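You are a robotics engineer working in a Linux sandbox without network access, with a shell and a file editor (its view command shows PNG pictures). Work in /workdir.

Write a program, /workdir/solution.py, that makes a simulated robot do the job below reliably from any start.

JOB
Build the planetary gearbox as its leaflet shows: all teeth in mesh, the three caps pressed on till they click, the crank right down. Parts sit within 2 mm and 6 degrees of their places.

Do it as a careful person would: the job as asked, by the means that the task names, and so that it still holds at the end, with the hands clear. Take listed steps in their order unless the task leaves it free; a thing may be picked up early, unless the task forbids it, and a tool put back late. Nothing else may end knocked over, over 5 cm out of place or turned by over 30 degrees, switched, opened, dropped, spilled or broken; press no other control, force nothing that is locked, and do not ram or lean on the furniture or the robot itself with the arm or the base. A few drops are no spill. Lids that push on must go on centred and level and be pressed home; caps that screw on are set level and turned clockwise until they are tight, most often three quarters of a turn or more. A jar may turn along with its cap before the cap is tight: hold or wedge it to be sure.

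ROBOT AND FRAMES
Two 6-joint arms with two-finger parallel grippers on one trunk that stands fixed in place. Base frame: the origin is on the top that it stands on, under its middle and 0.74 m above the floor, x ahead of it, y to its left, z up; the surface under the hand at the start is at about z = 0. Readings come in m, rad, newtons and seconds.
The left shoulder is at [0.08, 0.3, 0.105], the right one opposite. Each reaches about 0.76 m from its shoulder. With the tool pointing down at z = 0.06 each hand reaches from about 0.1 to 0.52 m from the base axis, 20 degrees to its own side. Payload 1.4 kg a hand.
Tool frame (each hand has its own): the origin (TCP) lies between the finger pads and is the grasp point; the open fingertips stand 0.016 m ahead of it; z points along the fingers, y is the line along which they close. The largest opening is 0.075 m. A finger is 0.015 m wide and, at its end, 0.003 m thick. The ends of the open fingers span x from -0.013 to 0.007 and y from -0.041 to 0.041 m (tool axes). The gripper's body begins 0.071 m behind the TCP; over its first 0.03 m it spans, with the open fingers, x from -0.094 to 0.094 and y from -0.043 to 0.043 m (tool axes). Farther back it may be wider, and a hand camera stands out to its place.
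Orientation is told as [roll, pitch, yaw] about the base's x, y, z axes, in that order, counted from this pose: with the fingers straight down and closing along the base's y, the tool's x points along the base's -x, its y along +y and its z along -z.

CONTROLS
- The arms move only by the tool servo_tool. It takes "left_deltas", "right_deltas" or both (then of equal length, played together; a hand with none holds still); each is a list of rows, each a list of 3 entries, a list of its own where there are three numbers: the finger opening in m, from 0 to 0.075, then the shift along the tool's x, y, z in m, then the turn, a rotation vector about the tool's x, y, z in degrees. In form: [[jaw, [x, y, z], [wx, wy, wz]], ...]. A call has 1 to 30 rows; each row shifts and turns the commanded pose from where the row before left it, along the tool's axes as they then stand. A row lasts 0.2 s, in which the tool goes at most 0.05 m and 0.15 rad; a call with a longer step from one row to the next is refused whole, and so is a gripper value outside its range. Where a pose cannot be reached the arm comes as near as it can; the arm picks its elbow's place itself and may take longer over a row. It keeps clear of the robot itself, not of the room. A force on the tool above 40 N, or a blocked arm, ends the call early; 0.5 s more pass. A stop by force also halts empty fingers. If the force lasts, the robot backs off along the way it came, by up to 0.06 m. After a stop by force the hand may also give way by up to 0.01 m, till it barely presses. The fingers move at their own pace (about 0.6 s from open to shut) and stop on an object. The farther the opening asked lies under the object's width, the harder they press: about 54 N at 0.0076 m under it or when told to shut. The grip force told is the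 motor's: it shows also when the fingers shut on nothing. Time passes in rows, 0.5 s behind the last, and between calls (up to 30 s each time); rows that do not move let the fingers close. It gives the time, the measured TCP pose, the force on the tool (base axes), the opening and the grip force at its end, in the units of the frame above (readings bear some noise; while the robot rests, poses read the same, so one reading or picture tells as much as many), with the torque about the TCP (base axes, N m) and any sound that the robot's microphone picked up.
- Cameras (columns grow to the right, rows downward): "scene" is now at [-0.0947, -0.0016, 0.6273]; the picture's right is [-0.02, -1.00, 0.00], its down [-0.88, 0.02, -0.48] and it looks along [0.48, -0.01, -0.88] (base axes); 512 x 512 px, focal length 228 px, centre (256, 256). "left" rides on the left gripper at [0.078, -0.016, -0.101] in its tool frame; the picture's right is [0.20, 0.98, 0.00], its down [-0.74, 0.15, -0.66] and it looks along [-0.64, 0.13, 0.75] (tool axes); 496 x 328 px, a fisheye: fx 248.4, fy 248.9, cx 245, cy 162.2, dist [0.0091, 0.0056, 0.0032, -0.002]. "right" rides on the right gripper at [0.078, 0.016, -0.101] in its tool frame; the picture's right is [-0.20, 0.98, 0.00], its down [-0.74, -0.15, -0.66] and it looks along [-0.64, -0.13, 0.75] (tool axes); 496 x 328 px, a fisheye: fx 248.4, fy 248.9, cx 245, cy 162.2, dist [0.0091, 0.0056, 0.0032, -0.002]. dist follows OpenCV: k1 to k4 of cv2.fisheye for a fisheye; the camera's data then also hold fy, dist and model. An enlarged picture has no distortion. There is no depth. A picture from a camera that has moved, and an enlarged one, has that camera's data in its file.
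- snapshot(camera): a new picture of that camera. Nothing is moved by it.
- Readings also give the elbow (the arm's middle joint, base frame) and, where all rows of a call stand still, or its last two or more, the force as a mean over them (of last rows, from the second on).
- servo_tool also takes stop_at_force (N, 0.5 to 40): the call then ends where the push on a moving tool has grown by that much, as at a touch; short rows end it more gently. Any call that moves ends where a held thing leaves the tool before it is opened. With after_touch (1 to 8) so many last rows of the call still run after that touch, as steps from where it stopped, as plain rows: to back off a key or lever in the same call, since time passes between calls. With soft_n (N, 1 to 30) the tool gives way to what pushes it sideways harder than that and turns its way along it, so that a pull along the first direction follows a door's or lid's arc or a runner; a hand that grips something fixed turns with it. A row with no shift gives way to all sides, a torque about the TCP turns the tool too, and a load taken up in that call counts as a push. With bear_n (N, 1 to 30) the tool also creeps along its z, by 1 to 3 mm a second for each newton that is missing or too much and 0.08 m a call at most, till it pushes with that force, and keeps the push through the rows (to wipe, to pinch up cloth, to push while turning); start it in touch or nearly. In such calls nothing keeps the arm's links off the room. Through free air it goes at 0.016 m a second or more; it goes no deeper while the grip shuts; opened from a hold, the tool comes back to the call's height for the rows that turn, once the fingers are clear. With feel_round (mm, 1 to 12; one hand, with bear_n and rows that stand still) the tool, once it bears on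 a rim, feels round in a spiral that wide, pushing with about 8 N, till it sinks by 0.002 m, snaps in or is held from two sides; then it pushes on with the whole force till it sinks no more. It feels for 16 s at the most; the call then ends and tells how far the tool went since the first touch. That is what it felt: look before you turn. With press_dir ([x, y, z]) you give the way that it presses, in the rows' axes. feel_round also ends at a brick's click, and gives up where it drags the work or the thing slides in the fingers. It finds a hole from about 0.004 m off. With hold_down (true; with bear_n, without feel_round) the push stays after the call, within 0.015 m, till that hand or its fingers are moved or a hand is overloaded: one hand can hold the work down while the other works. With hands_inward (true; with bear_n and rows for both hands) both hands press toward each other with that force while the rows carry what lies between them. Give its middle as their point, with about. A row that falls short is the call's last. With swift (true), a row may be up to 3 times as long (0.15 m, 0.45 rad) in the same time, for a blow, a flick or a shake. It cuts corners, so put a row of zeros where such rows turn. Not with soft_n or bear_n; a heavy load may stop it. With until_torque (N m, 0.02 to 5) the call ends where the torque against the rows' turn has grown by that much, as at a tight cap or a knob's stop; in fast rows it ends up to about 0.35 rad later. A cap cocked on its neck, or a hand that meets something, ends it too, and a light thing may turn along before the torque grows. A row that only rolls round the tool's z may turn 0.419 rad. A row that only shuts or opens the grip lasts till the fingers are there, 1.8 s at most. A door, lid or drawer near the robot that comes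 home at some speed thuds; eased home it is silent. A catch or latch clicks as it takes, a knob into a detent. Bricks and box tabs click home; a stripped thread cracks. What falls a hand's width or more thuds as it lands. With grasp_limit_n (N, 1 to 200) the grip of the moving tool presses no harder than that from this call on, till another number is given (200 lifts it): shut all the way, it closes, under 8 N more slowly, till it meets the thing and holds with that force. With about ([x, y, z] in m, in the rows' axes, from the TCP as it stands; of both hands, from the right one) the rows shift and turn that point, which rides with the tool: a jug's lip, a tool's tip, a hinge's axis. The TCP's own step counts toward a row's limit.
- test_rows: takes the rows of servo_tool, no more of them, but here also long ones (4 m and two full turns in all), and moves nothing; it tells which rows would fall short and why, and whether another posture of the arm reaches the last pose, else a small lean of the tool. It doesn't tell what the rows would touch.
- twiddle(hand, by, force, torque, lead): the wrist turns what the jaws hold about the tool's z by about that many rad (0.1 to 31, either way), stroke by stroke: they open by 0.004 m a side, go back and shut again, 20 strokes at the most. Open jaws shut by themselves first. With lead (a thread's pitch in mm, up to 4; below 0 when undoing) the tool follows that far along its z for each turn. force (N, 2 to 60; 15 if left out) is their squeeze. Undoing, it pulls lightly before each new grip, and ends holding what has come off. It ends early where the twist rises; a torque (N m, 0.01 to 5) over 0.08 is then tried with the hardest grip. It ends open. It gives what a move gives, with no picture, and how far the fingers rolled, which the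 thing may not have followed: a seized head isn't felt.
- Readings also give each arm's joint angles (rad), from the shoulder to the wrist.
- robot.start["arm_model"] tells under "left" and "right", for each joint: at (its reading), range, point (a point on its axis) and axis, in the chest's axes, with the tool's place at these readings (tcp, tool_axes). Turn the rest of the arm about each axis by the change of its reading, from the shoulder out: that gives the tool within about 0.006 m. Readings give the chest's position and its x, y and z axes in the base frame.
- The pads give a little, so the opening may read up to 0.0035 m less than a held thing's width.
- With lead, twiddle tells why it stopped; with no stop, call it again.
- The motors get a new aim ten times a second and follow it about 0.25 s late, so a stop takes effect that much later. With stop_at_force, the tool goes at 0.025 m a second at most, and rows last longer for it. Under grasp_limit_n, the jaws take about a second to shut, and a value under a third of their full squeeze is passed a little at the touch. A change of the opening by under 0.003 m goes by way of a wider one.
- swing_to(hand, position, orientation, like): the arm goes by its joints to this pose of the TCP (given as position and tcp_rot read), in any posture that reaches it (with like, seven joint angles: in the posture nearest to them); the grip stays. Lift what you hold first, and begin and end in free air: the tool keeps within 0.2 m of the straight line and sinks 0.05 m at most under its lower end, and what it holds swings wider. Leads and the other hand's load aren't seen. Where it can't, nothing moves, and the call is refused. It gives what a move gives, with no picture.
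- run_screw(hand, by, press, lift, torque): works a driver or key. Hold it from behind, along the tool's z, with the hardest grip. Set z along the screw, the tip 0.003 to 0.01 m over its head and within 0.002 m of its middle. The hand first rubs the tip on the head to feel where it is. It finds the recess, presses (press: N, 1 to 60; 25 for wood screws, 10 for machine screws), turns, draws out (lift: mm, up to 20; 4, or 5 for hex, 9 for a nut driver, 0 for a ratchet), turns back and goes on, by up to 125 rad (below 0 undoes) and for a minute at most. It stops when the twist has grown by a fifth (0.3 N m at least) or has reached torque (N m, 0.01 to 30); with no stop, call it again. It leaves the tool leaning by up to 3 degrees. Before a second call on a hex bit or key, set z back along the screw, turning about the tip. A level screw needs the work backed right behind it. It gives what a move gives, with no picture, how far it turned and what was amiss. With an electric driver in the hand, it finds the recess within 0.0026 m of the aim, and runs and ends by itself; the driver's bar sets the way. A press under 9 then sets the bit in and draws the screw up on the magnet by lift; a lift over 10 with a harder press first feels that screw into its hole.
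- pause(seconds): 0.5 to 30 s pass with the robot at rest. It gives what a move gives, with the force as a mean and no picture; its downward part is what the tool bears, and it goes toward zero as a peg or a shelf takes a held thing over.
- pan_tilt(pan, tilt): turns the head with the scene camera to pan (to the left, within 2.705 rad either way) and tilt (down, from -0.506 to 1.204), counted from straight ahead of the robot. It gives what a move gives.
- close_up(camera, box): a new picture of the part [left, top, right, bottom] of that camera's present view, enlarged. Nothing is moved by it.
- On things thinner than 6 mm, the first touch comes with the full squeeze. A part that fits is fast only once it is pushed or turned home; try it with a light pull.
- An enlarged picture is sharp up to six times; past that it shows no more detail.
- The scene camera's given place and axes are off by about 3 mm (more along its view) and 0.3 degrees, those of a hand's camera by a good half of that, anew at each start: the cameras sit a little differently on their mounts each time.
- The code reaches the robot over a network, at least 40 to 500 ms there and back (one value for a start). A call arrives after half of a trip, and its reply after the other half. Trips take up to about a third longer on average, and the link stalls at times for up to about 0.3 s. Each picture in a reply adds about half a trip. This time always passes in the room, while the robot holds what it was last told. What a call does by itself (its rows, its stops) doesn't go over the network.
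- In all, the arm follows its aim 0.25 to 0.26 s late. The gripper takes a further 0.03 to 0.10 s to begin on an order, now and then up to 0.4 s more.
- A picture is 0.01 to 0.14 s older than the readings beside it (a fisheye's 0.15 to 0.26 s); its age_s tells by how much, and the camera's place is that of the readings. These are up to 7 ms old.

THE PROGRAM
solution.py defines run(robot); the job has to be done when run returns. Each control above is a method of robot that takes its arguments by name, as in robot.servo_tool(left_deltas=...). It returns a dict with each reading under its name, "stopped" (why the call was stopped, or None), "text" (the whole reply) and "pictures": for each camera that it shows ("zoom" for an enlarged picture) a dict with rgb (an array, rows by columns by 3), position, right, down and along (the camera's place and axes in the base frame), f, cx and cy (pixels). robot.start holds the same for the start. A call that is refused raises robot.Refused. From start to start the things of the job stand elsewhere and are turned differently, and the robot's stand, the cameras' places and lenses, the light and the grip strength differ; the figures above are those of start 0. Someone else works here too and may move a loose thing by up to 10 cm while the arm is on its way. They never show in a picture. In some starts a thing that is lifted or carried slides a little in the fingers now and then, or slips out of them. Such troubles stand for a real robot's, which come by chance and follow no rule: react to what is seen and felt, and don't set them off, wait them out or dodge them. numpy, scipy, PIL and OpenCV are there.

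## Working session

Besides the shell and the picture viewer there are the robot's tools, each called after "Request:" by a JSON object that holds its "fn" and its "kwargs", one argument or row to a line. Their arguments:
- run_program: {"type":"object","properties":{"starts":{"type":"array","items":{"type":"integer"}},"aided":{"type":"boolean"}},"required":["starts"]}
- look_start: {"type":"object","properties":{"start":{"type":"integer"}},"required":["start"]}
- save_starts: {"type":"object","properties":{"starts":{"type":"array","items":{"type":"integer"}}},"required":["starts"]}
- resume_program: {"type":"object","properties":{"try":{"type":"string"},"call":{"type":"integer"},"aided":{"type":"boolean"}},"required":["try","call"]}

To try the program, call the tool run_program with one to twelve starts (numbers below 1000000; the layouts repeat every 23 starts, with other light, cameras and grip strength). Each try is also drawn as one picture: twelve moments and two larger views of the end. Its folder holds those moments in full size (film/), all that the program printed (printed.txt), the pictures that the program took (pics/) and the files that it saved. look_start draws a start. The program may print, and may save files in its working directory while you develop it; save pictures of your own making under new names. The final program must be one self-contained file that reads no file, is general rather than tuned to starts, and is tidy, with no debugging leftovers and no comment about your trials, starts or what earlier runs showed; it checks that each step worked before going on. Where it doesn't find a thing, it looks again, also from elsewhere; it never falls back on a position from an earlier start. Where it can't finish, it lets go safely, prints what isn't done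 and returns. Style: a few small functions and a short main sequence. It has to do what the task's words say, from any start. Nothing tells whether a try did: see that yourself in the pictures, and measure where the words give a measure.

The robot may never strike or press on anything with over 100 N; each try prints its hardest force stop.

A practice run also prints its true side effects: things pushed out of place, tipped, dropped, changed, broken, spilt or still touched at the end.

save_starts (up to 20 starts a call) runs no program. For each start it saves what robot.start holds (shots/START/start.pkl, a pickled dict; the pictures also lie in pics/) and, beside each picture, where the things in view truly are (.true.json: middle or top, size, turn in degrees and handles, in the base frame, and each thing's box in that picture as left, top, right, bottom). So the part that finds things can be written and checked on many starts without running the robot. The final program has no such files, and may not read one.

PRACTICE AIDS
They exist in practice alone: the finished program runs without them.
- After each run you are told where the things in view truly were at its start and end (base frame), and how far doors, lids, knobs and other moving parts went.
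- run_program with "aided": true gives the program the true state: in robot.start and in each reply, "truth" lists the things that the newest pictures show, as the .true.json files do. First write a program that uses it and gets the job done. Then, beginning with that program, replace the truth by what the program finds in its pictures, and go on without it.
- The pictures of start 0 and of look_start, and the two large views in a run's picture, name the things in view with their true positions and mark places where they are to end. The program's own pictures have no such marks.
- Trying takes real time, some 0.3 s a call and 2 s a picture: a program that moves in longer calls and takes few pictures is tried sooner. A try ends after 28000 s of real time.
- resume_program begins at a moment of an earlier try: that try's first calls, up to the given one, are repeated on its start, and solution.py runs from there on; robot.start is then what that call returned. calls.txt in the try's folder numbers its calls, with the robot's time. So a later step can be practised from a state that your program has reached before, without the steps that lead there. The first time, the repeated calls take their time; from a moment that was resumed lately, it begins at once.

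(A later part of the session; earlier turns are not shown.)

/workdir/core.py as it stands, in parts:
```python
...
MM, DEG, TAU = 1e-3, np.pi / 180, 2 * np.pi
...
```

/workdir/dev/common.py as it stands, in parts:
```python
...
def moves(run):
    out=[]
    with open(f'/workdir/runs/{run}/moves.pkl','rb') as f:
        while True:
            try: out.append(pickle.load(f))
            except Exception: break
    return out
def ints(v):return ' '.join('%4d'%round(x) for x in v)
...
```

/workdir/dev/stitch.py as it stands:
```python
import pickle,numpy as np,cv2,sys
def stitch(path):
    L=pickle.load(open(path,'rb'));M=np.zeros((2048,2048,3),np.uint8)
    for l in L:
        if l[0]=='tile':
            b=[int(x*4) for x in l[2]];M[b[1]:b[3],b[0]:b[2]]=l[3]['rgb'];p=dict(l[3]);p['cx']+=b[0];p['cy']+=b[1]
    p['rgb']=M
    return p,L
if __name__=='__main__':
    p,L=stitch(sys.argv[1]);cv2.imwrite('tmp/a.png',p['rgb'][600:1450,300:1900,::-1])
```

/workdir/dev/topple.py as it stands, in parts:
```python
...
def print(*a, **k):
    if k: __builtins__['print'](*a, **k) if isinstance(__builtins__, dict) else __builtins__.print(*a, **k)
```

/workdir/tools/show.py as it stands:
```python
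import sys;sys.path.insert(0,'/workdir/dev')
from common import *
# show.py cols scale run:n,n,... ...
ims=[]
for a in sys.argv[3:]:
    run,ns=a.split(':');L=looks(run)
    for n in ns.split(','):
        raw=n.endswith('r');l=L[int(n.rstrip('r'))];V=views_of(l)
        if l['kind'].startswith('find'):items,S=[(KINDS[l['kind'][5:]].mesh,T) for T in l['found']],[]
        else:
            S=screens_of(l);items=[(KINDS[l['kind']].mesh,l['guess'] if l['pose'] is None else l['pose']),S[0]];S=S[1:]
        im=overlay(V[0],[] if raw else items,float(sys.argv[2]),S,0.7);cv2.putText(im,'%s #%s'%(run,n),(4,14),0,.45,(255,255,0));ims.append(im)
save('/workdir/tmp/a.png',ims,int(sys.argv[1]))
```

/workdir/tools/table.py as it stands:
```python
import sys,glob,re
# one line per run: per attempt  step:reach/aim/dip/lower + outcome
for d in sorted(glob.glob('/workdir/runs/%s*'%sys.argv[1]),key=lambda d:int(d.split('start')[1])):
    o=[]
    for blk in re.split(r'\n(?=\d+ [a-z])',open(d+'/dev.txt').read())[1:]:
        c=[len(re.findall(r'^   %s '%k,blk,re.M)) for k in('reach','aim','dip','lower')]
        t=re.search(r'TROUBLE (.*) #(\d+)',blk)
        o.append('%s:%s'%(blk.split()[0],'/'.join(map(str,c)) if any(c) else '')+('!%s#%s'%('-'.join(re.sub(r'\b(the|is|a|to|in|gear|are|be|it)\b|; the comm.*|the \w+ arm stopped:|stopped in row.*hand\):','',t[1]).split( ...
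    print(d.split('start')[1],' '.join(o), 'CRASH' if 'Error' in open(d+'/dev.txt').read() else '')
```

Request:
{"fn": "run_program", "kwargs": {
  "starts": [315,338,361,384,237,238,239,240,241,243,244,245],
  "aided": true
}}

```text
start 315: the program ran to its end; ended at 1343 s after 919 calls; force stops 0; side effects: none; picture: runs/048_start315/film.png
truly, at the start (base frame, m): gearbox base middle [0.104, -0.139, 0.023], turned -82.0 degrees; ring gear middle [0.386, 0.095, 0.007], turned 4.0 degrees; planet gear middle [0.267, -0.054, 0.007], turned 48.0 degrees; planet gear middle [0.252, 0.034, 0.007], turned -146.0 degrees; planet gear middle [0.176, 0.001, 0.007], turned -62.0 degrees; sun gear middle [0.137, -0.446, 0.027], turned 157.0 degrees; three-armed carrier middle [0.309, -0.373, 0.022], turned -67.0 degrees; crank middle [0.366, -0.241, 0.017], turned -47.0 degrees; post cap middle [0.395, -0.063, 0.007], turned -168.0 degrees; post cap middle [0.294, -0.124, 0.007], turned 142.0 degrees; post cap middle [0.334, -0.182, 0.007], turned -90.0 degrees; thumb nut middle [0.33, 0.285, 0.015], turned -90.0 degrees; thumb nut middle [0.33, 0.225, 0.015], turned -90.0 degrees; slatted cowl middle [0.36, 0.385, 0.01], turned -90.0 degrees; printhead leaflet middle [0.559, 0.41, 0.133], turned -90.0 degrees; gearbox parts board middle [0.257, -0.389, 0.012], turned -75.0 degrees
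truly, at the end (base frame, m): gearbox base middle [0.137, -0.115, 0.023], turned -87.0 degrees; ring gear middle [0.137, -0.115, 0.024], turned -73.0 degrees; planet gear middle [0.118, -0.086, 0.024], turned 5.0 degrees; planet gear middle [0.121, -0.145, 0.024], turned -164.0 degrees; planet gear middle [0.171, -0.113, 0.024], turned 5.0 degrees; sun gear middle [0.137, -0.115, 0.037], turned -117.0 degrees; three-armed carrier middle [0.129, -0.104, 0.034], turned 34.0 degrees; crank middle [0.124, -0.096, 0.067], turned 124.0 degrees; post cap middle [0.122, -0.145, 0.043], turned 123.0 degrees; post cap middle [0.17, -0.113, 0.043], turned 129.0 degrees; thumb nut middle [0.33, 0.285, 0.015], turned -90.0 degrees; thumb nut middle [0.33, 0.225, 0.015], turned -90.0 degrees; printhead leaflet middle [0.559, 0.41, 0.133], turned -90.0 degrees; slatted cowl middle [0.36, 0.385, 0.01], turned -90.0 degrees; gearbox parts board middle [0.257, -0.389, 0.012], turned -75.0 degrees; reject tray middle [0.22, 0.235, 0.013], turned -90.0 degrees
Fitting the planet gear: the base is not where it was.
Fitting the sun gear: the right arm stopped: stopped in row 16 (right hand): the held thing left the tool; the commanded pose is now the measured one.
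The gearbox is built.

start 338: the program ran to its end; ended at 1066 s after 715 calls; force stops 0; side effects: none; picture: runs/048_start338/film.png
truly, at the start (base frame, m): gearbox base middle [0.104, -0.139, 0.023], turned -82.0 degrees; ring gear middle [0.386, 0.095, 0.007], turned 4.0 degrees; planet gear middle [0.267, -0.054, 0.007], turned 48.0 degrees; planet gear middle [0.252, 0.034, 0.007], turned -146.0 degrees; planet gear middle [0.176, 0.001, 0.007], turned -62.0 degrees; sun gear middle [0.137, -0.446, 0.027], turned 157.0 degrees; three-armed carrier middle [0.309, -0.373, 0.022], turned -67.0 degrees; crank middle [0.366, -0.241, 0.017], turned -47.0 degrees; post cap middle [0.395, -0.063, 0.007], turned -168.0 degrees; post cap middle [0.294, -0.124, 0.007], turned 142.0 degrees; post cap middle [0.334, -0.182, 0.007], turned -90.0 degrees; thumb nut middle [0.33, 0.285, 0.015], turned -90.0 degrees; thumb nut middle [0.33, 0.225, 0.015], turned -90.0 degrees; slatted cowl middle [0.36, 0.385, 0.01], turned -90.0 degrees; printhead leaflet middle [0.559, 0.41, 0.133], turned -90.0 degrees; gearbox parts board middle [0.257, -0.389, 0.012], turned -75.0 degrees
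truly, at the end (base frame, m): gearbox base middle [0.112, -0.124, 0.023], turned -85.0 degrees; ring gear middle [0.112, -0.124, 0.024], turned -71.0 degrees; planet gear middle [0.093, -0.097, 0.024], turned 56.0 degrees; planet gear middle [0.098, -0.155, 0.024], turned -162.0 degrees; planet gear middle [0.146, -0.121, 0.024], turned -114.0 degrees; sun gear middle [0.112, -0.124, 0.037], turned -55.0 degrees; three-armed carrier middle [0.125, -0.123, 0.034], turned -85.0 degrees; crank middle [0.099, -0.105, 0.067], turned 123.0 degrees; post cap middle [0.098, -0.155, 0.043], turned -166.0 degrees; post cap middle [0.146, -0.121, 0.043], turned 146.0 degrees; thumb nut middle [0.33, 0.285, 0.015], turned -90.0 degrees; thumb nut middle [0.33, 0.225, 0.015], turned -90.0 degrees; slatted cowl middle [0.36, 0.385, 0.01], turned -90.0 degrees; printhead leaflet middle [0.559, 0.41, 0.133], turned -90.0 degrees; gearbox parts board middle [0.257, -0.389, 0.012], turned -75.0 degrees; reject tray middle [0.22, 0.235, 0.013], turned -90.0 degrees
The gearbox is built.

start 361: the program ran to its end; ended at 1154 s after 778 calls; force stops 0; side effects: none; picture: runs/048_start361/film.png
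truly, at the start (base frame, m): gearbox base middle [0.104, -0.139, 0.023], turned -82.0 degrees; ring gear middle [0.386, 0.095, 0.007], turned 4.0 degrees; planet gear middle [0.267, -0.054, 0.007], turned 48.0 degrees; planet gear middle [0.252, 0.034, 0.007], turned -146.0 degrees; planet gear middle [0.176, 0.001, 0.007], turned -62.0 degrees; sun gear middle [0.137, -0.446, 0.027], turned 157.0 degrees; three-armed carrier middle [0.309, -0.373, 0.022], turned -67.0 degrees; crank middle [0.366, -0.241, 0.017], turned -47.0 degrees; post cap middle [0.395, -0.063, 0.007], turned -168.0 degrees; post cap middle [0.294, -0.124, 0.007], turned 142.0 degrees; post cap middle [0.334, -0.182, 0.007], turned -90.0 degrees; thumb nut middle [0.33, 0.285, 0.015], turned -90.0 degrees; thumb nut middle [0.33, 0.225, 0.015], turned -90.0 degrees; slatted cowl middle [0.36, 0.385, 0.01], turned -90.0 degrees; printhead leaflet middle [0.559, 0.41, 0.133], turned -90.0 degrees; gearbox parts board middle [0.257, -0.389, 0.012], turned -75.0 degrees
truly, at the end (base frame, m): gearbox base middle [0.112, -0.125, 0.023], turned -80.0 degrees; red-sealed bearing middle [0.113, -0.125, 0.013], turned 21.0 degrees; ring gear middle [0.112, -0.125, 0.024], turned -76.0 degrees; planet gear middle [0.091, -0.099, 0.024], turned -13.0 degrees; planet gear middle [0.1, -0.157, 0.024], turned -158.0 degrees; planet gear middle [0.146, -0.119, 0.024], turned -37.0 degrees; sun gear middle [0.113, -0.125, 0.037], turned -51.0 degrees; three-armed carrier middle [0.126, -0.123, 0.034], turned -80.0 degrees; crank middle [0.099, -0.107, 0.067], turned 128.0 degrees; post cap middle [0.101, -0.157, 0.043], turned -159.0 degrees; post cap middle [0.146, -0.12, 0.043], turned 140.0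 degrees; thumb nut middle [0.33, 0.285, 0.015], turned -90.0 degrees; thumb nut middle [0.33, 0.225, 0.015], turned -90.0 degrees; printhead leaflet middle [0.559, 0.41, 0.133], turned -90.0 degrees; slatted cowl middle [0.36, 0.385, 0.01], turned -90.0 degrees; gearbox parts board middle [0.257, -0.389, 0.012], turned -75.0 degrees
The gearbox is built.

start 384: the program ran to its end; ended at 866 s after 740 calls; force stops 0; side effects: none; picture: runs/048_start384/film.png
truly, at the start (base frame, m): gearbox base middle [0.104, -0.139, 0.023], turned -82.0 degrees; ring gear middle [0.386, 0.095, 0.007], turned 4.0 degrees; planet gear middle [0.267, -0.054, 0.007], turned 48.0 degrees; planet gear middle [0.252, 0.034, 0.007], turned -146.0 degrees; planet gear middle [0.176, 0.001, 0.007], turned -62.0 degrees; sun gear middle [0.137, -0.446, 0.027], turned 157.0 degrees; three-armed carrier middle [0.309, -0.373, 0.022], turned -67.0 degrees; crank middle [0.366, -0.241, 0.017], turned -47.0 degrees; post cap middle [0.395, -0.063, 0.007], turned -168.0 degrees; post cap middle [0.294, -0.124, 0.007], turned 142.0 degrees; post cap middle [0.334, -0.182, 0.007], turned -90.0 degrees; thumb nut middle [0.33, 0.285, 0.015], turned -90.0 degrees; thumb nut middle [0.33, 0.225, 0.015], turned -90.0 degrees; slatted cowl middle [0.36, 0.385, 0.01], turned -90.0 degrees; printhead leaflet middle [0.559, 0.41, 0.133], turned -90.0 degrees; gearbox parts board middle [0.257, -0.389, 0.012], turned -75.0 degrees
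truly, at the end (base frame, m): gearbox base middle [0.111, -0.127, 0.023], turned -79.0 degrees; ring gear middle [0.112, -0.127, 0.024], turned 3.0 degrees; planet gear middle [0.089, -0.101, 0.024], turned 61.0 degrees; planet gear middle [0.1, -0.159, 0.024], turned -131.0 degrees; planet gear middle [0.145, -0.121, 0.024], turned -60.0 degrees; sun gear middle [0.112, -0.127, 0.037], turned -51.0 degrees; three-armed carrier middle [0.103, -0.117, 0.034], turned 41.0 degrees; crank middle [0.097, -0.109, 0.067], turned 130.0 degrees; post cap middle [0.1, -0.159, 0.043], turned -152.0 degrees; post cap middle [0.144, -0.121, 0.043], turned 108.0 degrees; thumb nut middle [0.33, 0.285, 0.015], turned -90.0 degrees; thumb nut middle [0.33, 0.225, 0.015], turned -90.0 degrees; printhead leaflet middle [0.559, 0.41, 0.133], turned -90.0 degrees; slatted cowl middle [0.36, 0.385, 0.01], turned -90.0 degrees; gearbox parts board middle [0.257, -0.389, 0.012], turned -75.0 degrees; reject tray middle [0.22, 0.235, 0.013], turned -90.0 degrees
Fitting the ring gear: the ring gear is not where it was.
The gearbox is built.

start 237: the program ran to its end; ended at 828 s after 672 calls; force stops 0; side effects: none; picture: runs/048_start237/film.png
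truly, at the start (base frame, m): gearbox base middle [0.266, -0.242, 0.023], turned -89.0 degrees; red-sealed bearing middle [0.191, -0.428, 0.022], turned -84.0 degrees; ring gear middle [0.385, -0.048, 0.007], turned 18.0 degrees; planet gear middle [0.152, -0.084, 0.007], turned -161.0 degrees; planet gear middle [0.127, -0.163, 0.007], turned -149.0 degrees; planet gear middle [0.257, -0.047, 0.007], turned -51.0 degrees; sun gear middle [0.257, -0.57, 0.027], turned 35.0 degrees; three-armed carrier middle [0.326, -0.448, 0.022], turned -76.0 degrees; crank middle [0.424, -0.315, 0.017], turned -43.0 degrees; post cap middle [0.445, -0.157, 0.007], turned -106.0 degrees; post cap middle [0.387, -0.236, 0.007], turned 132.0 degrees; post cap middle [0.439, -0.225, 0.007], turned 146.0 degrees; slatted cowl middle [0.36, 0.285, 0.01], turned -90.0 degrees; cooling fan middle [0.345, 0.385, 0.005], turned -90.0 degrees; printhead leaflet middle [0.559, 0.31, 0.133], turned -90.0 degrees; thumb nut middle [0.33, 0.185, 0.015], turned -90.0 degrees
truly, at the end (base frame, m): gearbox base middle [0.266, -0.243, 0.023], turned -89.0 degrees; ring gear middle [0.266, -0.242, 0.024], turned -14.0 degrees; planet gear middle [0.248, -0.214, 0.024], turned 147.0 degrees; planet gear middle [0.299, -0.242, 0.024], turned 172.0 degrees; planet gear middle [0.25, -0.273, 0.024], turned -67.0 degrees; sun gear middle [0.266, -0.242, 0.037], turned 120.0 degrees; three-armed carrier middle [0.279, -0.242, 0.034], turned -88.0 degrees; crank middle [0.289, -0.241, 0.067], turned 2.0 degrees; post cap middle [0.25, -0.272, 0.043], turned 153.0 degrees; post cap middle [0.248, -0.214, 0.043], turned 160.0 degrees; printhead leaflet middle [0.559, 0.31, 0.133], turned -90.0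 degrees; gearbox leaflet middle [0.601, -0.29, 0.133], turned -90.0 degrees; slatted cowl middle [0.36, 0.285, 0.01], turned -90.0 degrees; thumb nut middle [0.33, 0.185, 0.015], turned -90.0 degrees; cooling fan middle [0.345, 0.385, 0.005], turned -90.0 degrees
The gearbox is built.

start 238: the program ran to its end; ended at 958 s after 741 calls; force stops 0; side effects: none; picture: runs/048_start238/film.png
truly, at the start (base frame, m): gearbox base middle [0.293, -0.231, 0.023], turned 0.0 degrees; red-sealed bearing middle [0.155, -0.449, 0.022], turned -94.0 degrees; ring gear middle [0.398, -0.06, 0.007], turned 28.0 degrees; planet gear middle [0.147, -0.167, 0.007], turned 97.0 degrees; planet gear middle [0.232, -0.098, 0.007], turned 106.0 degrees; planet gear middle [0.147, -0.036, 0.007], turned 63.0 degrees; sun gear middle [0.346, -0.356, 0.027], turned 153.0 degrees; three-armed carrier middle [0.286, -0.489, 0.022], turned -86.0 degrees; crank middle [0.445, -0.37, 0.017], turned -174.0 degrees; post cap middle [0.476, -0.314, 0.007], turned -28.0 degrees; post cap middle [0.451, -0.228, 0.007], turned -69.0 degrees; post cap middle [0.413, -0.295, 0.007], turned 41.0 degrees; slatted cowl middle [0.36, 0.285, 0.01], turned -90.0 degrees; cooling fan middle [0.345, 0.385, 0.005], turned -90.0 degrees; printhead leaflet middle [0.559, 0.31, 0.133], turned -90.0 degrees; thumb nut middle [0.33, 0.185, 0.015], turned -90.0 degrees
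truly, at the end (base frame, m): gearbox base middle [0.293, -0.231, 0.023], turned 0.0 degrees; red-sealed bearing middle [0.293, -0.231, 0.013], turned -140.0 degrees; ring gear middle [0.293, -0.232, 0.024], turned 24.0 degrees; planet gear middle [0.264, -0.248, 0.024], turned 96.0 degrees; planet gear middle [0.292, -0.198, 0.024], turned 95.0 degrees; planet gear middle [0.322, -0.248, 0.024], turned 22.0 degrees; sun gear middle [0.292, -0.231, 0.037], turned 146.0 degrees; three-armed carrier middle [0.304, -0.238, 0.034], turned -119.0 degrees; crank middle [0.272, -0.243, 0.067], turned -150.0 degrees; post cap middle [0.322, -0.248, 0.043], turned 119.0 degrees; post cap middle [0.293, -0.198, 0.043], turned -168.0 degrees; printhead leaflet middle [0.559, 0.31, 0.133], turned -90.0 degrees; slatted cowl middle [0.36, 0.285, 0.01], turned -90.0 degrees; thumb nut middle [0.33, 0.185, 0.015], turned -90.0 degrees; cooling fan middle [0.345, 0.385, 0.005], turned -90.0 degrees; burnt hotend middle [0.232, 0.452, 0.024], turned -90.0 degrees
Fitting the ring gear: the right arm stopped: stopped in row 9 (right hand): the held thing left the tool; the commanded pose is now the measured one.
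Fitting the ring gear: the right arm stopped: stopped in row 1 (right hand): the held thing left the tool; the commanded pose is now the measured one.
Fitting the cap: the cap is not in the hand.
Fitting the cap: the right arm stopped: stopped in row 1 (right hand): the held thing left the tool; the commanded pose is now the measured one.
The gearbox is built.

start 239: the program ran to its end; ended at 1187 s after 736 calls; force stops 0; side effects: none; picture: runs/048_start239/film.png
truly, at the start (base frame, m): gearbox base middle [0.146, -0.124, 0.023], turned -78.0 degrees; red-sealed bearing middle [0.166, -0.265, 0.022], turned -97.0 degrees; ring gear middle [0.33, 0.091, 0.007], turned -106.0 degrees; planet gear middle [0.19, 0.052, 0.007], turned -108.0 degrees; planet gear middle [0.21, 0.131, 0.007], turned -161.0 degrees; planet gear middle [0.022, 0.099, 0.007], turned 67.0 degrees; sun gear middle [0.24, -0.425, 0.027], turned -116.0 degrees; three-armed carrier middle [0.294, -0.312, 0.022], turned -89.0 degrees; crank middle [0.319, -0.176, 0.017], turned 177.0 degrees; post cap middle [0.262, -0.133, 0.007], turned -103.0 degrees; post cap middle [0.208, -0.013, 0.007], turned -103.0 degrees; post cap middle [0.375, -0.028, 0.007], turned -112.0 degrees; thumb nut middle [0.28, 0.275, 0.015], turned -90.0 degrees; thumb nut middle [0.28, 0.335, 0.015], turned -90.0 degrees; gearbox parts board middle [0.24, -0.308, 0.012], turned -97.0 degrees; slatted cowl middle [0.31, 0.435, 0.01], turned -90.0 degrees
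truly, at the end (base frame, m): gearbox base middle [0.146, -0.125, 0.023], turned -77.0 degrees; ring gear middle [0.145, -0.126, 0.024], turned -124.0 degrees; planet gear middle [0.178, -0.118, 0.024], turned -130.0 degrees; planet gear middle [0.135, -0.158, 0.024], turned 158.0 degrees; planet gear middle [0.123, -0.1, 0.024], turned 111.0 degrees; sun gear middle [0.145, -0.126, 0.037], turned -49.0 degrees; three-armed carrier middle [0.137, -0.116, 0.034], turned 42.0 degrees; crank middle [0.138, -0.148, 0.067], turned -107.0 degrees; post cap middle [0.179, -0.118, 0.043], turned 165.0 degrees; post cap middle [0.123, -0.101, 0.043], turned -92.0 degrees; post cap middle [0.135, -0.158, 0.043], turned -173.0 degrees; thumb nut middle [0.28, 0.275, 0.015], turned -90.0 degrees; thumb nut middle [0.28, 0.335, 0.015], turned -90.0 degrees; printhead leaflet middle [0.509, 0.46, 0.133], turned -90.0 degrees; gearbox parts board middle [0.24, -0.308, 0.012], turned -97.0 degrees; gearbox leaflet middle [0.565, -0.174, 0.133], turned -93.0 degrees
The gearbox is built.

start 240: the program ran to its end; ended at 1030 s after 894 calls; force stops 0; side effects: none; picture: runs/048_start240/film.png
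truly, at the start (base frame, m): gearbox base middle [0.232, 0.044, 0.023], turned -34.0 degrees; red-sealed bearing middle [0.224, -0.18, 0.022], turned -86.0 degrees; ring gear middle [0.357, 0.237, 0.007], turned -85.0 degrees; planet gear middle [0.166, 0.195, 0.007], turned 168.0 degrees; planet gear middle [0.23, 0.287, 0.007], turned -85.0 degrees; planet gear middle [0.365, 0.34, 0.007], turned 89.0 degrees; sun gear middle [0.256, -0.356, 0.014], turned 30.0 degrees; three-armed carrier middle [0.359, -0.204, 0.022], turned -78.0 degrees; crank middle [0.411, -0.055, 0.017], turned 38.0 degrees; post cap middle [0.464, 0.027, 0.007], turned 124.0 degrees; post cap middle [0.367, 0.023, 0.007], turned 151.0 degrees; post cap middle [0.39, 0.104, 0.007], turned -112.0 degrees; gearbox parts board middle [0.304, -0.209, 0.012], turned -86.0 degrees; thumb nut middle [0.33, 0.425, 0.015], turned -90.0 degrees; thumb nut middle [0.33, 0.485, 0.015], turned -90.0 degrees; reject tray middle [0.22, 0.435, 0.013], turned -90.0 degrees
truly, at the end (base frame, m): gearbox base middle [0.232, 0.044, 0.023], turned -34.0 degrees; ring gear middle [0.232, 0.044, 0.024], turned -151.0 degrees; planet gear middle [0.251, 0.072, 0.024], turned 126.0 degrees; planet gear middle [0.198, 0.046, 0.024], turned -163.0 degrees; planet gear middle [0.247, 0.013, 0.024], turned 31.0 degrees; sun gear middle [0.232, 0.044, 0.037], turned 177.0 degrees; three-armed carrier middle [0.239, 0.055, 0.034], turned -34.0 degrees; crank middle [0.245, 0.062, 0.067], turned 55.0 degrees; post cap middle [0.247, 0.013, 0.043], turned 138.0 degrees; post cap middle [0.251, 0.072, 0.043], turned 133.0 degrees; post cap middle [0.198, 0.046, 0.043], turned 163.0 degrees; gearbox parts board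 middle [0.304, -0.209, 0.012], turned -86.0 degrees
The gearbox is built.

start 241: the program ran to its end; ended at 883 s after 701 calls; force stops 0; side effects: none; picture: runs/048_start241/film.png
truly, at the start (base frame, m): gearbox base middle [0.264, -0.193, 0.023], turned -99.0 degrees; red-sealed bearing middle [0.227, -0.326, 0.022], turned -90.0 degrees; ring gear middle [0.409, 0.042, 0.007], turned -166.0 degrees; planet gear middle [0.105, -0.155, 0.007], turned -75.0 degrees; planet gear middle [0.174, -0.029, 0.007], turned 127.0 degrees; planet gear middle [0.271, 0.077, 0.007], turned 17.0 degrees; sun gear middle [0.348, -0.455, 0.027], turned 61.0 degrees; three-armed carrier middle [0.36, -0.358, 0.022], turned -82.0 degrees; crank middle [0.408, -0.233, 0.017], turned -48.0 degrees; post cap middle [0.374, -0.141, 0.007], turned 72.0 degrees; post cap middle [0.479, -0.101, 0.007], turned 77.0 degrees; post cap middle [0.434, -0.165, 0.007], turned 28.0 degrees; thumb nut middle [0.33, 0.285, 0.015], turned -90.0 degrees; thumb nut middle [0.33, 0.225, 0.015], turned -90.0 degrees; slatted cowl middle [0.36, 0.385, 0.01], turned -90.0 degrees; gearbox parts board middle [0.305, -0.36, 0.012], turned -90.0 degrees
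truly, at the end (base frame, m): gearbox base middle [0.264, -0.194, 0.023], turned -99.0 degrees; ring gear middle [0.264, -0.193, 0.024], turned -147.0 degrees; planet gear middle [0.297, -0.199, 0.024], turned -82.0 degrees; planet gear middle [0.251, -0.162, 0.024], turned 84.0 degrees; planet gear middle [0.242, -0.22, 0.024], turned -10.0 degrees; sun gear middle [0.263, -0.194, 0.037], turned 113.0 degrees; three-armed carrier middle [0.276, -0.195, 0.034], turned -99.0 degrees; crank middle [0.286, -0.197, 0.067], turned -9.0 degrees; post cap middle [0.243, -0.22, 0.043], turned 70.0 degrees; post cap middle [0.252, -0.162, 0.043], turned -42.0 degrees; thumb nut middle [0.33, 0.285, 0.015], turned -90.0 degrees; thumb nut middle [0.33, 0.225, 0.015], turned -90.0 degrees; printhead leaflet middle [0.559, 0.41, 0.133], turned -90.0 degrees; slatted cowl middle [0.36, 0.385, 0.01], turned -90.0 degrees; gearbox parts board middle [0.305, -0.36, 0.012], turned -90.0 degrees; reject tray middle [0.22, 0.235, 0.013], turned -90.0 degrees
The gearbox is built.

start 243: the program ran to its end; ended at 1116 s after 830 calls; force stops 0; side effects: none; picture: runs/048_start243/film.png
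truly, at the start (base frame, m): gearbox base middle [0.297, 0.07, 0.023], turned -93.0 degrees; red-sealed bearing middle [0.273, -0.161, 0.022], turned -88.0 degrees; ring gear middle [0.405, 0.264, 0.007], turned -161.0 degrees; planet gear middle [0.166, 0.032, 0.007], turned 65.0 degrees; planet gear middle [0.273, 0.218, 0.007], turned 75.0 degrees; planet gear middle [0.157, 0.212, 0.007], turned 4.0 degrees; sun gear middle [0.17, -0.196, 0.027], turned 72.0 degrees; three-armed carrier middle [0.407, -0.189, 0.022], turned -80.0 degrees; crank middle [0.443, -0.061, 0.017], turned -45.0 degrees; post cap middle [0.405, 0.107, 0.007], turned 39.0 degrees; post cap middle [0.413, 0.05, 0.007], turned -70.0 degrees; post cap middle [0.455, 0.014, 0.007], turned 100.0 degrees; gearbox parts board middle [0.352, -0.192, 0.012], turned -88.0 degrees; thumb nut middle [0.33, 0.425, 0.015], turned -90.0 degrees; thumb nut middle [0.33, 0.485, 0.015], turned -90.0 degrees; reject tray middle [0.22, 0.435, 0.013], turned -90.0 degrees
truly, at the end (base frame, m): gearbox base middle [0.298, 0.073, 0.023], turned -94.0 degrees; red-sealed bearing middle [0.298, 0.073, 0.013], turned -125.0 degrees; ring gear middle [0.298, 0.073, 0.024], turned 140.0 degrees; planet gear middle [0.332, 0.071, 0.024], turned 90.0 degrees; planet gear middle [0.279, 0.045, 0.024], turned -5.0 degrees; planet gear middle [0.283, 0.103, 0.024], turned -32.0 degrees; sun gear middle [0.298, 0.073, 0.037], turned 178.0 degrees; three-armed carrier middle [0.311, 0.072, 0.034], turned -94.0 degrees; crank middle [0.321, 0.072, 0.067], turned -3.0 degrees; post cap middle [0.332, 0.071, 0.043], turned 112.0 degrees; post cap middle [0.283, 0.103, 0.043], turned 28.0 degrees; post cap middle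 [0.279, 0.045, 0.043], turned 74.0 degrees; gearbox parts board middle [0.352, -0.192, 0.012], turned -88.0 degrees; thumb nut middle [0.33, 0.425, 0.015], turned -90.0 degrees
Fitting the planet gear: the planet gear is not where it was.
The gearbox is built.

start 244: the program ran to its end; ended at 1022 s after 754 calls; force stops 0; side effects: none; picture: runs/048_start244/film.png
truly, at the start (base frame, m): gearbox base middle [0.207, -0.11, 0.023], turned 84.0 degrees; red-sealed bearing middle [0.184, -0.263, 0.022], turned -90.0 degrees; ring gear middle [0.388, 0.168, 0.007], turned -84.0 degrees; planet gear middle [0.156, 0.042, 0.007], turned -148.0 degrees; planet gear middle [0.079, 0.046, 0.007], turned -170.0 degrees; planet gear middle [0.15, 0.218, 0.007], turned -10.0 degrees; sun gear middle [0.212, -0.379, 0.027], turned -40.0 degrees; three-armed carrier middle [0.317, -0.294, 0.022], turned -82.0 degrees; crank middle [0.336, -0.162, 0.017], turned -46.0 degrees; post cap middle [0.457, 0.016, 0.007], turned 65.0 degrees; post cap middle [0.407, 0.068, 0.007], turned -93.0 degrees; post cap middle [0.404, -0.08, 0.007], turned -80.0 degrees; thumb nut middle [0.33, 0.325, 0.015], turned -90.0 degrees; thumb nut middle [0.33, 0.385, 0.015], turned -90.0 degrees; gearbox parts board middle [0.262, -0.297, 0.012], turned -90.0 degrees; reject tray middle [0.22, 0.335, 0.013], turned -90.0 degrees
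truly, at the end (base frame, m): gearbox base middle [0.207, -0.111, 0.023], turned 84.0 degrees; ring gear middle [0.207, -0.111, 0.024], turned -168.0 degrees; planet gear middle [0.173, -0.108, 0.024], turned 174.0 degrees; planet gear middle [0.221, -0.142, 0.024], turned -136.0 degrees; planet gear middle [0.226, -0.084, 0.024], turned -138.0 degrees; sun gear middle [0.207, -0.111, 0.037], turned 54.0 degrees; three-armed carrier middle [0.214, -0.1, 0.034], turned -35.0 degrees; crank middle [0.221, -0.092, 0.067], turned 54.0 degrees; post cap middle [0.227, -0.084, 0.043], turned 65.0 degrees; post cap middle [0.221, -0.142, 0.043], turned -98.0 degrees; post cap middle [0.173, -0.108, 0.043], turned -96.0 degrees; thumb nut middle [0.33, 0.325, 0.015], turned -90.0 degrees; gearbox parts board middle [0.262, -0.297, 0.012], turned -90.0 degrees; thumb nut middle [0.33, 0.385, 0.015], turned -90.0 degrees; reject tray middle [0.22, 0.335, 0.013], turned -90.0 degrees
Fitting the cap: the cap is not where it was.
The gearbox is built.

start 245: the program ran to its end; ended at 855 s after 738 calls; force stops 0; side effects: none; picture: runs/048_start245/film.png
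truly, at the start (base frame, m): gearbox base middle [0.236, -0.211, 0.023], turned -91.0 degrees; red-sealed bearing middle [0.197, -0.383, 0.022], turned -116.0 degrees; ring gear middle [0.373, 0.042, 0.007], turned -4.0 degrees; planet gear middle [0.097, -0.147, 0.007], turned 5.0 degrees; planet gear middle [0.137, -0.053, 0.007], turned 81.0 degrees; planet gear middle [0.202, 0.07, 0.007], turned 40.0 degrees; sun gear middle [0.191, -0.473, 0.037], turned -156.0 degrees; three-armed carrier middle [0.302, -0.47, 0.022], turned -108.0 degrees; crank middle [0.405, -0.217, 0.017], turned -73.0 degrees; post cap middle [0.453, -0.071, 0.007], turned -66.0 degrees; post cap middle [0.35, -0.259, 0.007], turned 3.0 degrees; printhead leaflet middle [0.509, 0.36, 0.133], turned -90.0 degrees; slatted cowl middle [0.31, 0.335, 0.01], turned -90.0 degrees; gearbox leaflet middle [0.544, -0.329, 0.133], turned -91.0 degrees; thumb nut middle [0.28, 0.235, 0.015], turned -90.0 degrees; thumb nut middle [0.28, 0.175, 0.015], turned -90.0 degrees
truly, at the end (base frame, m): gearbox base middle [0.236, -0.211, 0.023], turned -91.0 degrees; ring gear middle [0.236, -0.211, 0.024], turned 1.0 degrees; planet gear middle [0.27, -0.211, 0.024], turned -20.0 degrees; planet gear middle [0.219, -0.181, 0.024], turned 52.0 degrees; planet gear middle [0.219, -0.24, 0.024], turned -44.0 degrees; sun gear middle [0.235, -0.211, 0.037], turned -65.0 degrees; three-armed carrier middle [0.249, -0.211, 0.034], turned -91.0 degrees; crank middle [0.223, -0.232, 0.067], turned -120.0 degrees; post cap middle [0.218, -0.24, 0.043], turned 127.0 degrees; post cap middle [0.219, -0.182, 0.043], turned 7.0 degrees; post cap middle [0.269, -0.211, 0.043], turned 2.0 degrees; printhead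 leaflet middle [0.509, 0.36, 0.133], turned -90.0 degrees; gearbox leaflet middle [0.544, -0.329, 0.133], turned -91.0 degrees; slatted cowl middle [0.31, 0.335, 0.01], turned -90.0 degrees; thumb nut middle [0.28, 0.235, 0.015], turned -90.0 degrees; thumb nut middle [0.28, 0.175, 0.015], turned -90.0 degrees
Fitting the planet gear: the planet gear is not where it was.
The gearbox is built.
```

```bash
cd /workdir; python tools/table.py 048 | cut -c1-260; grep -E "survey|TROUBLE|base #" runs/048_start315/dev.txt | cut -c1-130 | head -14; grep -B6 -A3 TROUBLE runs/048_start384/dev.txt | cut -c1-150; grep -B4 -A2 TROUBLE runs/048_start238/dev.txt | cut -c1-150
```

```text
237 0:2/7/1/0 1:5/3/1/1 2:2/5/2/1 3:3/7/2/1 4:3/5/2/1 5:2/3/1/1 6:3/5/2/1 7:2/3/1/1 8:3/3/1/1 9:2/3/1/1 10:2/2/1/1 
238 0:2/5/3/0 1:2/0/0/0!right-arm-stopped:-held-#27 1:3/3/1/1 2:2/5/2/1 3:2/5/2/1 4:2/5/2/1 5:3/2/1/1 6:2/6/2/1 7:2/3/1/1 8:2/4/1/1 9:6/0/0/0!cap-not-hand#200 9:3/3/1/1 10:4/2/1/1 
239 0:3/4/4/0 1:5/2/1/1 2:3/5/2/1 3:2/5/2/1 4:3/6/2/1 5:2/3/1/1 6:4/5/2/3 7:4/5/1/1 8:4/3/1/1 9:3/3/1/1 10:4/3/1/1 
240 0:2/4/1/0 1:3/3/1/1 2:2/5/2/1 3:2/5/2/1 4:3/5/2/1 5:3/0/0/0 5:3/3/1/1 6:4/5/2/3 6:5/5/2/1 7:4/2/2/1 8:3/3/1/1 9:6/4/2/1 10:3/7/5/1 
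241 0:2/3/1/0 1:4/3/1/3 2:2/6/2/1 3:2/6/2/1 4:2/5/2/1 5:3/3/1/1 6:3/5/2/1 7:3/3/1/1 8:2/4/1/1 9:2/5/1/1 10:3/2/1/1 
243 0:2/5/1/0 1:2/2/1/3 2:2/10/3/0 3:!planet-not-where-was#75 3:2/5/2/1 4:2/5/2/1 5:2/7/1/1 6:4/8/2/1 7:2/2/1/1 8:3/4/1/1 9:5/4/1/1 10:3/3/1/3 
244 0:2/4/1/0 1:2/3/1/0 2:2/6/2/1 3:2/5/2/1 4:2/5/2/1 5:2/3/1/1 6:2/5/2/1 7:5/4/1/1 8:4/5/2/1 9:!cap-not-where-was#195 9:5/2/1/1 10:2/3/1/1 
245 0:3/3/1/0 1:5/4/1/1 2:2/5/2/1 3:!planet-not-where-was#65 3:2/5/2/1 4:2/6/2/1 5:3/3/1/1 6:3/5/2/1 7:3/2/1/1 8:2/7/1/1 9:4/3/1/1 10:3/3/1/1 10: 
315 0:2/7/1/1 1:4/4/1/1 2:3/6/3/0!base-not-where-was#78 2: 3:2/5/3/1 4:2/5/2/1 5:3/0/0/0!right-arm-stopped:-held-#135 5:3/0/0/0 5:2/0/0/0 5:2/3/1/1 6:3/6/2/1 7:3/3/1/1 8:3/3/1/1 9:5/3/1/1 10:2/5/1/1 
338 0:3/4/1/0 1:2/3/1/1 2:3/5/2/1 3:2/4/3/0 4:3/6/2/1 5:2/3/1/1 6:4/5/2/1 7:2/3/1/1 8:2/3/1/1 9:3/3/1/1 10:3/3/1/1 
361 0:2/11/6/0 1:4/2/1/1 2:3/5/2/1 3:3/5/3/0 4:2/5/2/1 5:2/3/1/1 6:2/5/2/2 7:2/3/1/1 8:2/4/1/1 9:4/3/1/1 10:2/4/1/1 
384 0:2/3/1/0 1:!ring-not-where-was#20 1:3/3/1/1 2:4/6/2/1 3:2/6/2/1 4:3/6/2/1 5:2/3/1/1 6:4/6/2/1 7:2/3/1/1 8:2/3/1/1 9:3/4/1/1 10:2/3/1/2 
  survey call 16 ['base 108 -140 t0', 'bear 176 -377 t0', 'ring 390 96 t0', 'plan 255 34 t0', 'plan 179 1 t0', 'plan 270 -54 t0', 
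   base #1 0.4 -1.3 4.0 -0.1 -0.1 0.2 s0.74
  survey call 40 ['base 114 -125 t0', 'bear 176 -376 t0', 'ring 390 96 t0', 'plan 255 34 t0', 'plan 179 1 t0', 'plan 270 -54 t0', 
   base #8 2.6 0.8 0.3 0.2 0.2 0.2 s0.72
   base #39 1.9 0.4 6.9 -1.0 0.5 -2.1 s0.68
   base #60 -1.9 0.5 -0.2 0.2 0.1 0.2 s0.73
TROUBLE the base is not where it was #78 call 268 follow_base<follow_base<see_base<inspect
  survey call 280 ['base 140 -115 t0', 'plan 257 35 t1', 'plan 271 -54 t1', 'plan 173 -113 t0', 'sun  140 -447 t0', 'carr 301 -380
   base #82 1.1 -2.3 1.6 0.6 -0.6 -1.8 s0.73
   base #90 -1.0 1.1 -0.8 -0.0 0.5 -0.4 s0.76
   base #114 -1.6 -1.5 -1.4 -0.3 0.2 0.8 s0.63
TROUBLE the right arm stopped: stopped in row 16 (right hand): the held thing left the tool; the commanded pose is now the measure
  survey call 474 ['base 140 -115 t0', 'sun  260 -409 t107', 'carr 302 -379 t0', 'cap 299 -125 t0', 'cap 338 -182 t0', 'cap 399 -6
   base #152 0.3 1.3 0.2 0.3 0.2 -0.1 s0.69
   aim #14 [-1.1 -1.8 3.4 | -0.1 0.1 -0.3] F -0.6 -0.4 0.3 g20.8 s 0.72 0.79
   dip #16 [0.2 0.5 -3.2 | 2.0 -1.1 -0.2] F -0.7 -0.4 0.7 g20.8 s 0.82 0.79
   sits #18 [0.2 0.5 -0.5 | -0.1 -0.1 -0.1] F 0.3 -0.3 -0.4 g75.1 s 0.80 0.78
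1 ring gear call 88 t140 cpu36
   find #19 ring gear ['382.1 92.3 0.7 t0 s0.86']
  take left 385.2 100.9 0.0 tilt 0 lean 0 off 0.1 0.1 -0.0 0.1 0.3 0.0 foot 2.7 6.4 0.2
TROUBLE the ring gear is not where it was #20 call 99 track<track<take<take
  survey call 112 ['base 113 -122 t0', 'ring 365 39 t0', 'plan 178 7 t1', 'plan 271 -47 t0', 'plan 255 41 t1', 'sun  141 -442 t1', 'carr 301 -373 t0',
1 ring gear call 112 t177 cpu55
   find #21 ring gear ['363.3 35.0 -2.2 t0 s0.87']
  take right 399.3 -58.1 0.2 tilt 0 lean 0 off 0.9 -0.8 1.2 0.4 -1.5 -0.2 foot 11.1 -0.6 -1.9
   reach #26 [0.7 -0.7 -16.6 | 0.2 0.3 -0.3] F -0.6 -0.1 0.6 g23.0 s 0.78 0.83
   reach #27 [-0.4 0.6 -0.1 | 0.0 0.2 -0.1] F -1.0 0.1 0.5 g23.0 s 0.79 0.83
   call 94 t138 {'stopped': 'stopped in row 9 (right hand): the held thing left the tool; the commanded pose is now the measured one', 'heard': 'thud'
TROUBLE the right arm stopped: stopped in row 9 (right hand): the held thing left the tool; the commanded pose is now the measured one #27 call 94 pla
   call 95 t139 {'stopped': 'stopped in row 1 (right hand): the held thing left the tool; the commanded pose is now the measured one', 'stopped in row
TROUBLE the right arm stopped: stopped in row 1 (right hand): the held thing left the tool; the commanded pose is now the measured one #0 call 95 play
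  survey call 107 ['base 295 -230 t0', 'ring 402 -60 t0', 'plan 150 -35 t1', 'plan 235 -97 t1', 'plan 149 -167 t1', 'sun  347 -356 t0', 'carr 273 -489
1 ring gear call 107 t147 cpu34
--
   reach #197 [-0.6 2.4 -3.4 | -0.1 1.0 0.1] F -1.5 -0.1 -0.2 g28.0 s 0.65 0.90
   reach #198 [-1.0 -0.6 0.5 | -0.4 -0.3 0.2] F -0.1 0.6 0.7 g28.0 s 0.63 0.90
   reach #199 [-0.9 -1.6 0.0 | -0.3 0.1 0.1] F -1.2 -0.8 -0.7 g28.0 s 0.60 0.90
   reach #200 [0.6 1.1 1.0 | 0.0 0.0 0.1] F 0.0 0.9 0.0 g28.0 s 0.65 0.90
TROUBLE the cap is not in the hand #200 call 602 check<lift<deliver
   call 603 t775 {'stopped': 'stopped in row 1 (right hand): the held thing left the tool; the commanded pose is now the measured one', 'stopped in ro
TROUBLE the right arm stopped: stopped in row 1 (right hand): the held thing left the tool; the commanded pose is now the measured one #0 call 603 pla
  survey call 615 ['base 294 -231 t0', 'cap 505 -360 t85', 'cran 445 -370 t1']
9 cap call 615 t782 cpu79
```

```bash
cd /workdir && export OMP_NUM_THREADS=1 OPENBLAS_NUM_THREADS=1 && awk '/^2 planet/{p=1} /^3 planet/{p=0} p' runs/048_start315/dev.txt | cut -c1-130; cd dev; cat > t64.py <<'E'
from common import *
run=sys.argv[1];a,b=map(int,sys.argv[2:4])
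for c,step,side,aim,q,bias,r in moves(run):
    if a<=c<=b:
        print(c,'t%.1f'%r['time'],side,'q',ints(q/DEG),'d',np.round((aim-q)/DEG,1),'pos',ints(np.array(r[side+'_position'])*1e3),'F',r[side+'_wrist_force'],'g',r[side+'_finger_gap'])
E
python t64.py 048_start315 250 268; cd ..; python tools/show.py 3 0.9 048_start315:76,77,78
```

```text
2 planet gear call 192 t297 cpu43
   find #54 planet gear ['183.7 -0.5 0.7 t0 s0.91']
  take left 182.4 0.1 0.1 tilt 0 lean 0 off -0.2 1.5 -1.0 1.0 1.1 0.3 foot 2.6 -0.2 -0.7
   reach #55 [-1.0 3.0 -13.0 | 0.1 -0.3 -0.2] F -0.8 0.1 0.4 g53.5 s 0.68 0.65
   reach #56 [-0.1 2.3 -0.1 | 0.0 0.1 0.1] F 1.1 0.1 0.7 g53.5 s 0.68 0.65
   reach #57 [-0.2 -0.7 0.4 | 0.0 -0.0 -0.1] F 0.6 -1.0 -0.2 g53.5 s 0.68 0.65
   base #60 -1.9 0.5 -0.2 0.2 0.1 0.2 s0.73
   aim #62 [-0.8 -0.3 9.7 | -0.2 0.3 -0.2] F -0.2 1.0 -0.9 g40.5 s 0.64 0.74
   aim #64 [0.3 1.4 2.3 | 0.4 -0.1 0.0] F -0.2 -0.9 1.9 g40.5 s 0.66 0.76
   dip #66 [0.5 1.7 -4.3 | 1.1 -0.5 -0.0] F -1.0 2.2 -0.4 g40.5 s 0.66 0.76
   aim #66 [0.5 1.7 10.1 | 1.1 -0.5 -0.0] F -1.0 2.2 -0.4 g40.5 s 0.66 0.76
   aim #68 [0.2 1.0 2.6 | 0.4 -0.1 -0.0] F 0.4 -0.3 0.2 g40.5 s 0.65 0.75
   aim #70 [-1.6 -1.0 2.6 | 0.1 0.2 -0.2] F 0.4 -1.2 0.0 g40.5 s 0.66 0.78
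   aim #72 [-0.7 0.1 3.8 | 0.3 0.1 -0.3] F -0.3 0.9 0.3 g40.5 s 0.66 0.77
   dip #74 [-0.2 0.1 -1.2 | 0.8 -0.4 -0.3] F 0.1 1.5 -1.3 g40.5 s 0.67 0.76
   bear #74 [0.0 0.0 0.0 | 0.0 0.0 0.0] F 0.2 -1.8 1.4 g40.5 s 0.67 0.76
   dip #76 [-0.1 0.1 -11.3 | 1.4 -0.9 -2.0] F -0.3 2.5 -1.0 g40.5 s 0.69 0.74
TROUBLE the base is not where it was #78 call 268 follow_base<follow_base<see_base<inspect
  survey call 280 ['base 140 -115 t0', 'plan 257 35 t1', 'plan 271 -54 t1', 'plan 173 -113 t0', 'sun  140 -447 t0', 'carr 301 -380
2 planet gear call 280 t404 cpu60
   find #79 planet gear ['172.9 -112.2 15.1 t0 s0.79', '270.4 -53.4 -1.8 t0 s0.81']
   find #80 planet gear ['177.2 -116.8 16.5 t0 s0.90']
   find #81 planet gear ['173.7 -116.2 18.4 t1 s0.85', '272.8 -60.1 3.3 t1 s0.83']
   base #82 1.1 -2.3 1.6 0.6 -0.6 -1.8 s0.73
   sits #84 [-0.5 -0.1 0.0 | 0.0 0.0 -10.7] F 0.5 -0.5 -0.1 g75.1 s 0.71 0.75
250 t367.8 left q  -74   46   56   78   -1   44 d [ 0.1  0.8 -0.1 -0.  -0.2 -0. ] pos  143 -124   59 F [0.1, 1.5, -1.3] g 0.0405
253 t373.5 left q  -74   47   56   77   -1   42 d [-0.   0.3  0.1 -1.1  0.5  0.1] pos  145 -125   49 F [0.2, -1.8, 1.4] g 0.0405
254 t374.7 left q  -74   47   56   78   -1   42 d [ 0.1 -0.3  0.1 -0.3 -0.1 -0. ] pos  144 -125   49 F [0.1, 2.4, -0.8] g 0.0405
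255 t375.9 left q  -74   47   56   78   -1   42 d [ 0.1 -0.3  0.1 -0.3 -0.1 -0. ] pos  144 -125   49 F [-0.3, 2.5, -1.0] g 0.0405
258 t378.4 left q  -74   47   56   77   -1   42 d [ 0.   0.  -0.4  0.5  0.3 -0. ] pos  143 -126   49 F [-0.7, -0.3, 0.4] g 0.0475
259 t379.9 left q  -75   48   53   79   -1   42 d [ 0.2  0.1 -1.1  1.4 -0.   0.1] pos  144 -128   57 F [-1.0, 2.8, -1.7] g 0.0475
260 t381.3 left q  -75   49   47   84   -1   42 d [ 0.  -0.1 -0.4  0.6 -0.1 -0. ] pos  144 -130   72 F [-0.8, 2.3, -3.0] g 0.0475
261 t382.7 left q  -75   49   47   83   -2   42 d [ 0.  -0.1 -0.2  0.6  0.2 -0. ] pos  144 -132   72 F [-1.2, 2.7, -2.9] g 0.0751
262 t383.9 left q  -75   49   47   83   -2   42 d [ 0.  -0.1 -0.2  0.6  0.2 -0. ] pos  144 -132   72 F [-1.5, 2.5, -2.3] g 0.0751
264 t386.8 left q  -74   45   46   85   -2   42 d [ 0.1 -1.1 -0.9  0.7 -0.2 -0.2] pos  144 -129  110 F [0.5, -1.4, -0.8] g 0.0751
265 t388.2 left q  -74   45   46   85   -2   42 d [ 0.  -0.1 -0.7  0.6 -0.  -0.1] pos  144 -129  109 F [1.1, -3.3, 0.5] g 0.0751
266 t389.5 left q  -74   45   47   85   -2   42 d [ 0.  -0.2 -0.5  0.3 -0.  -0. ] pos  144 -129  108 F [0.2, -2.7, 0.2] g 0.0751
267 t390.8 left q  -74   45   47   85   -2   42 d [ 0.  -0.2 -0.5  0.3 -0.  -0. ] pos  144 -129  108 F [0.8, -2.2, 0.6] g 0.0751
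```

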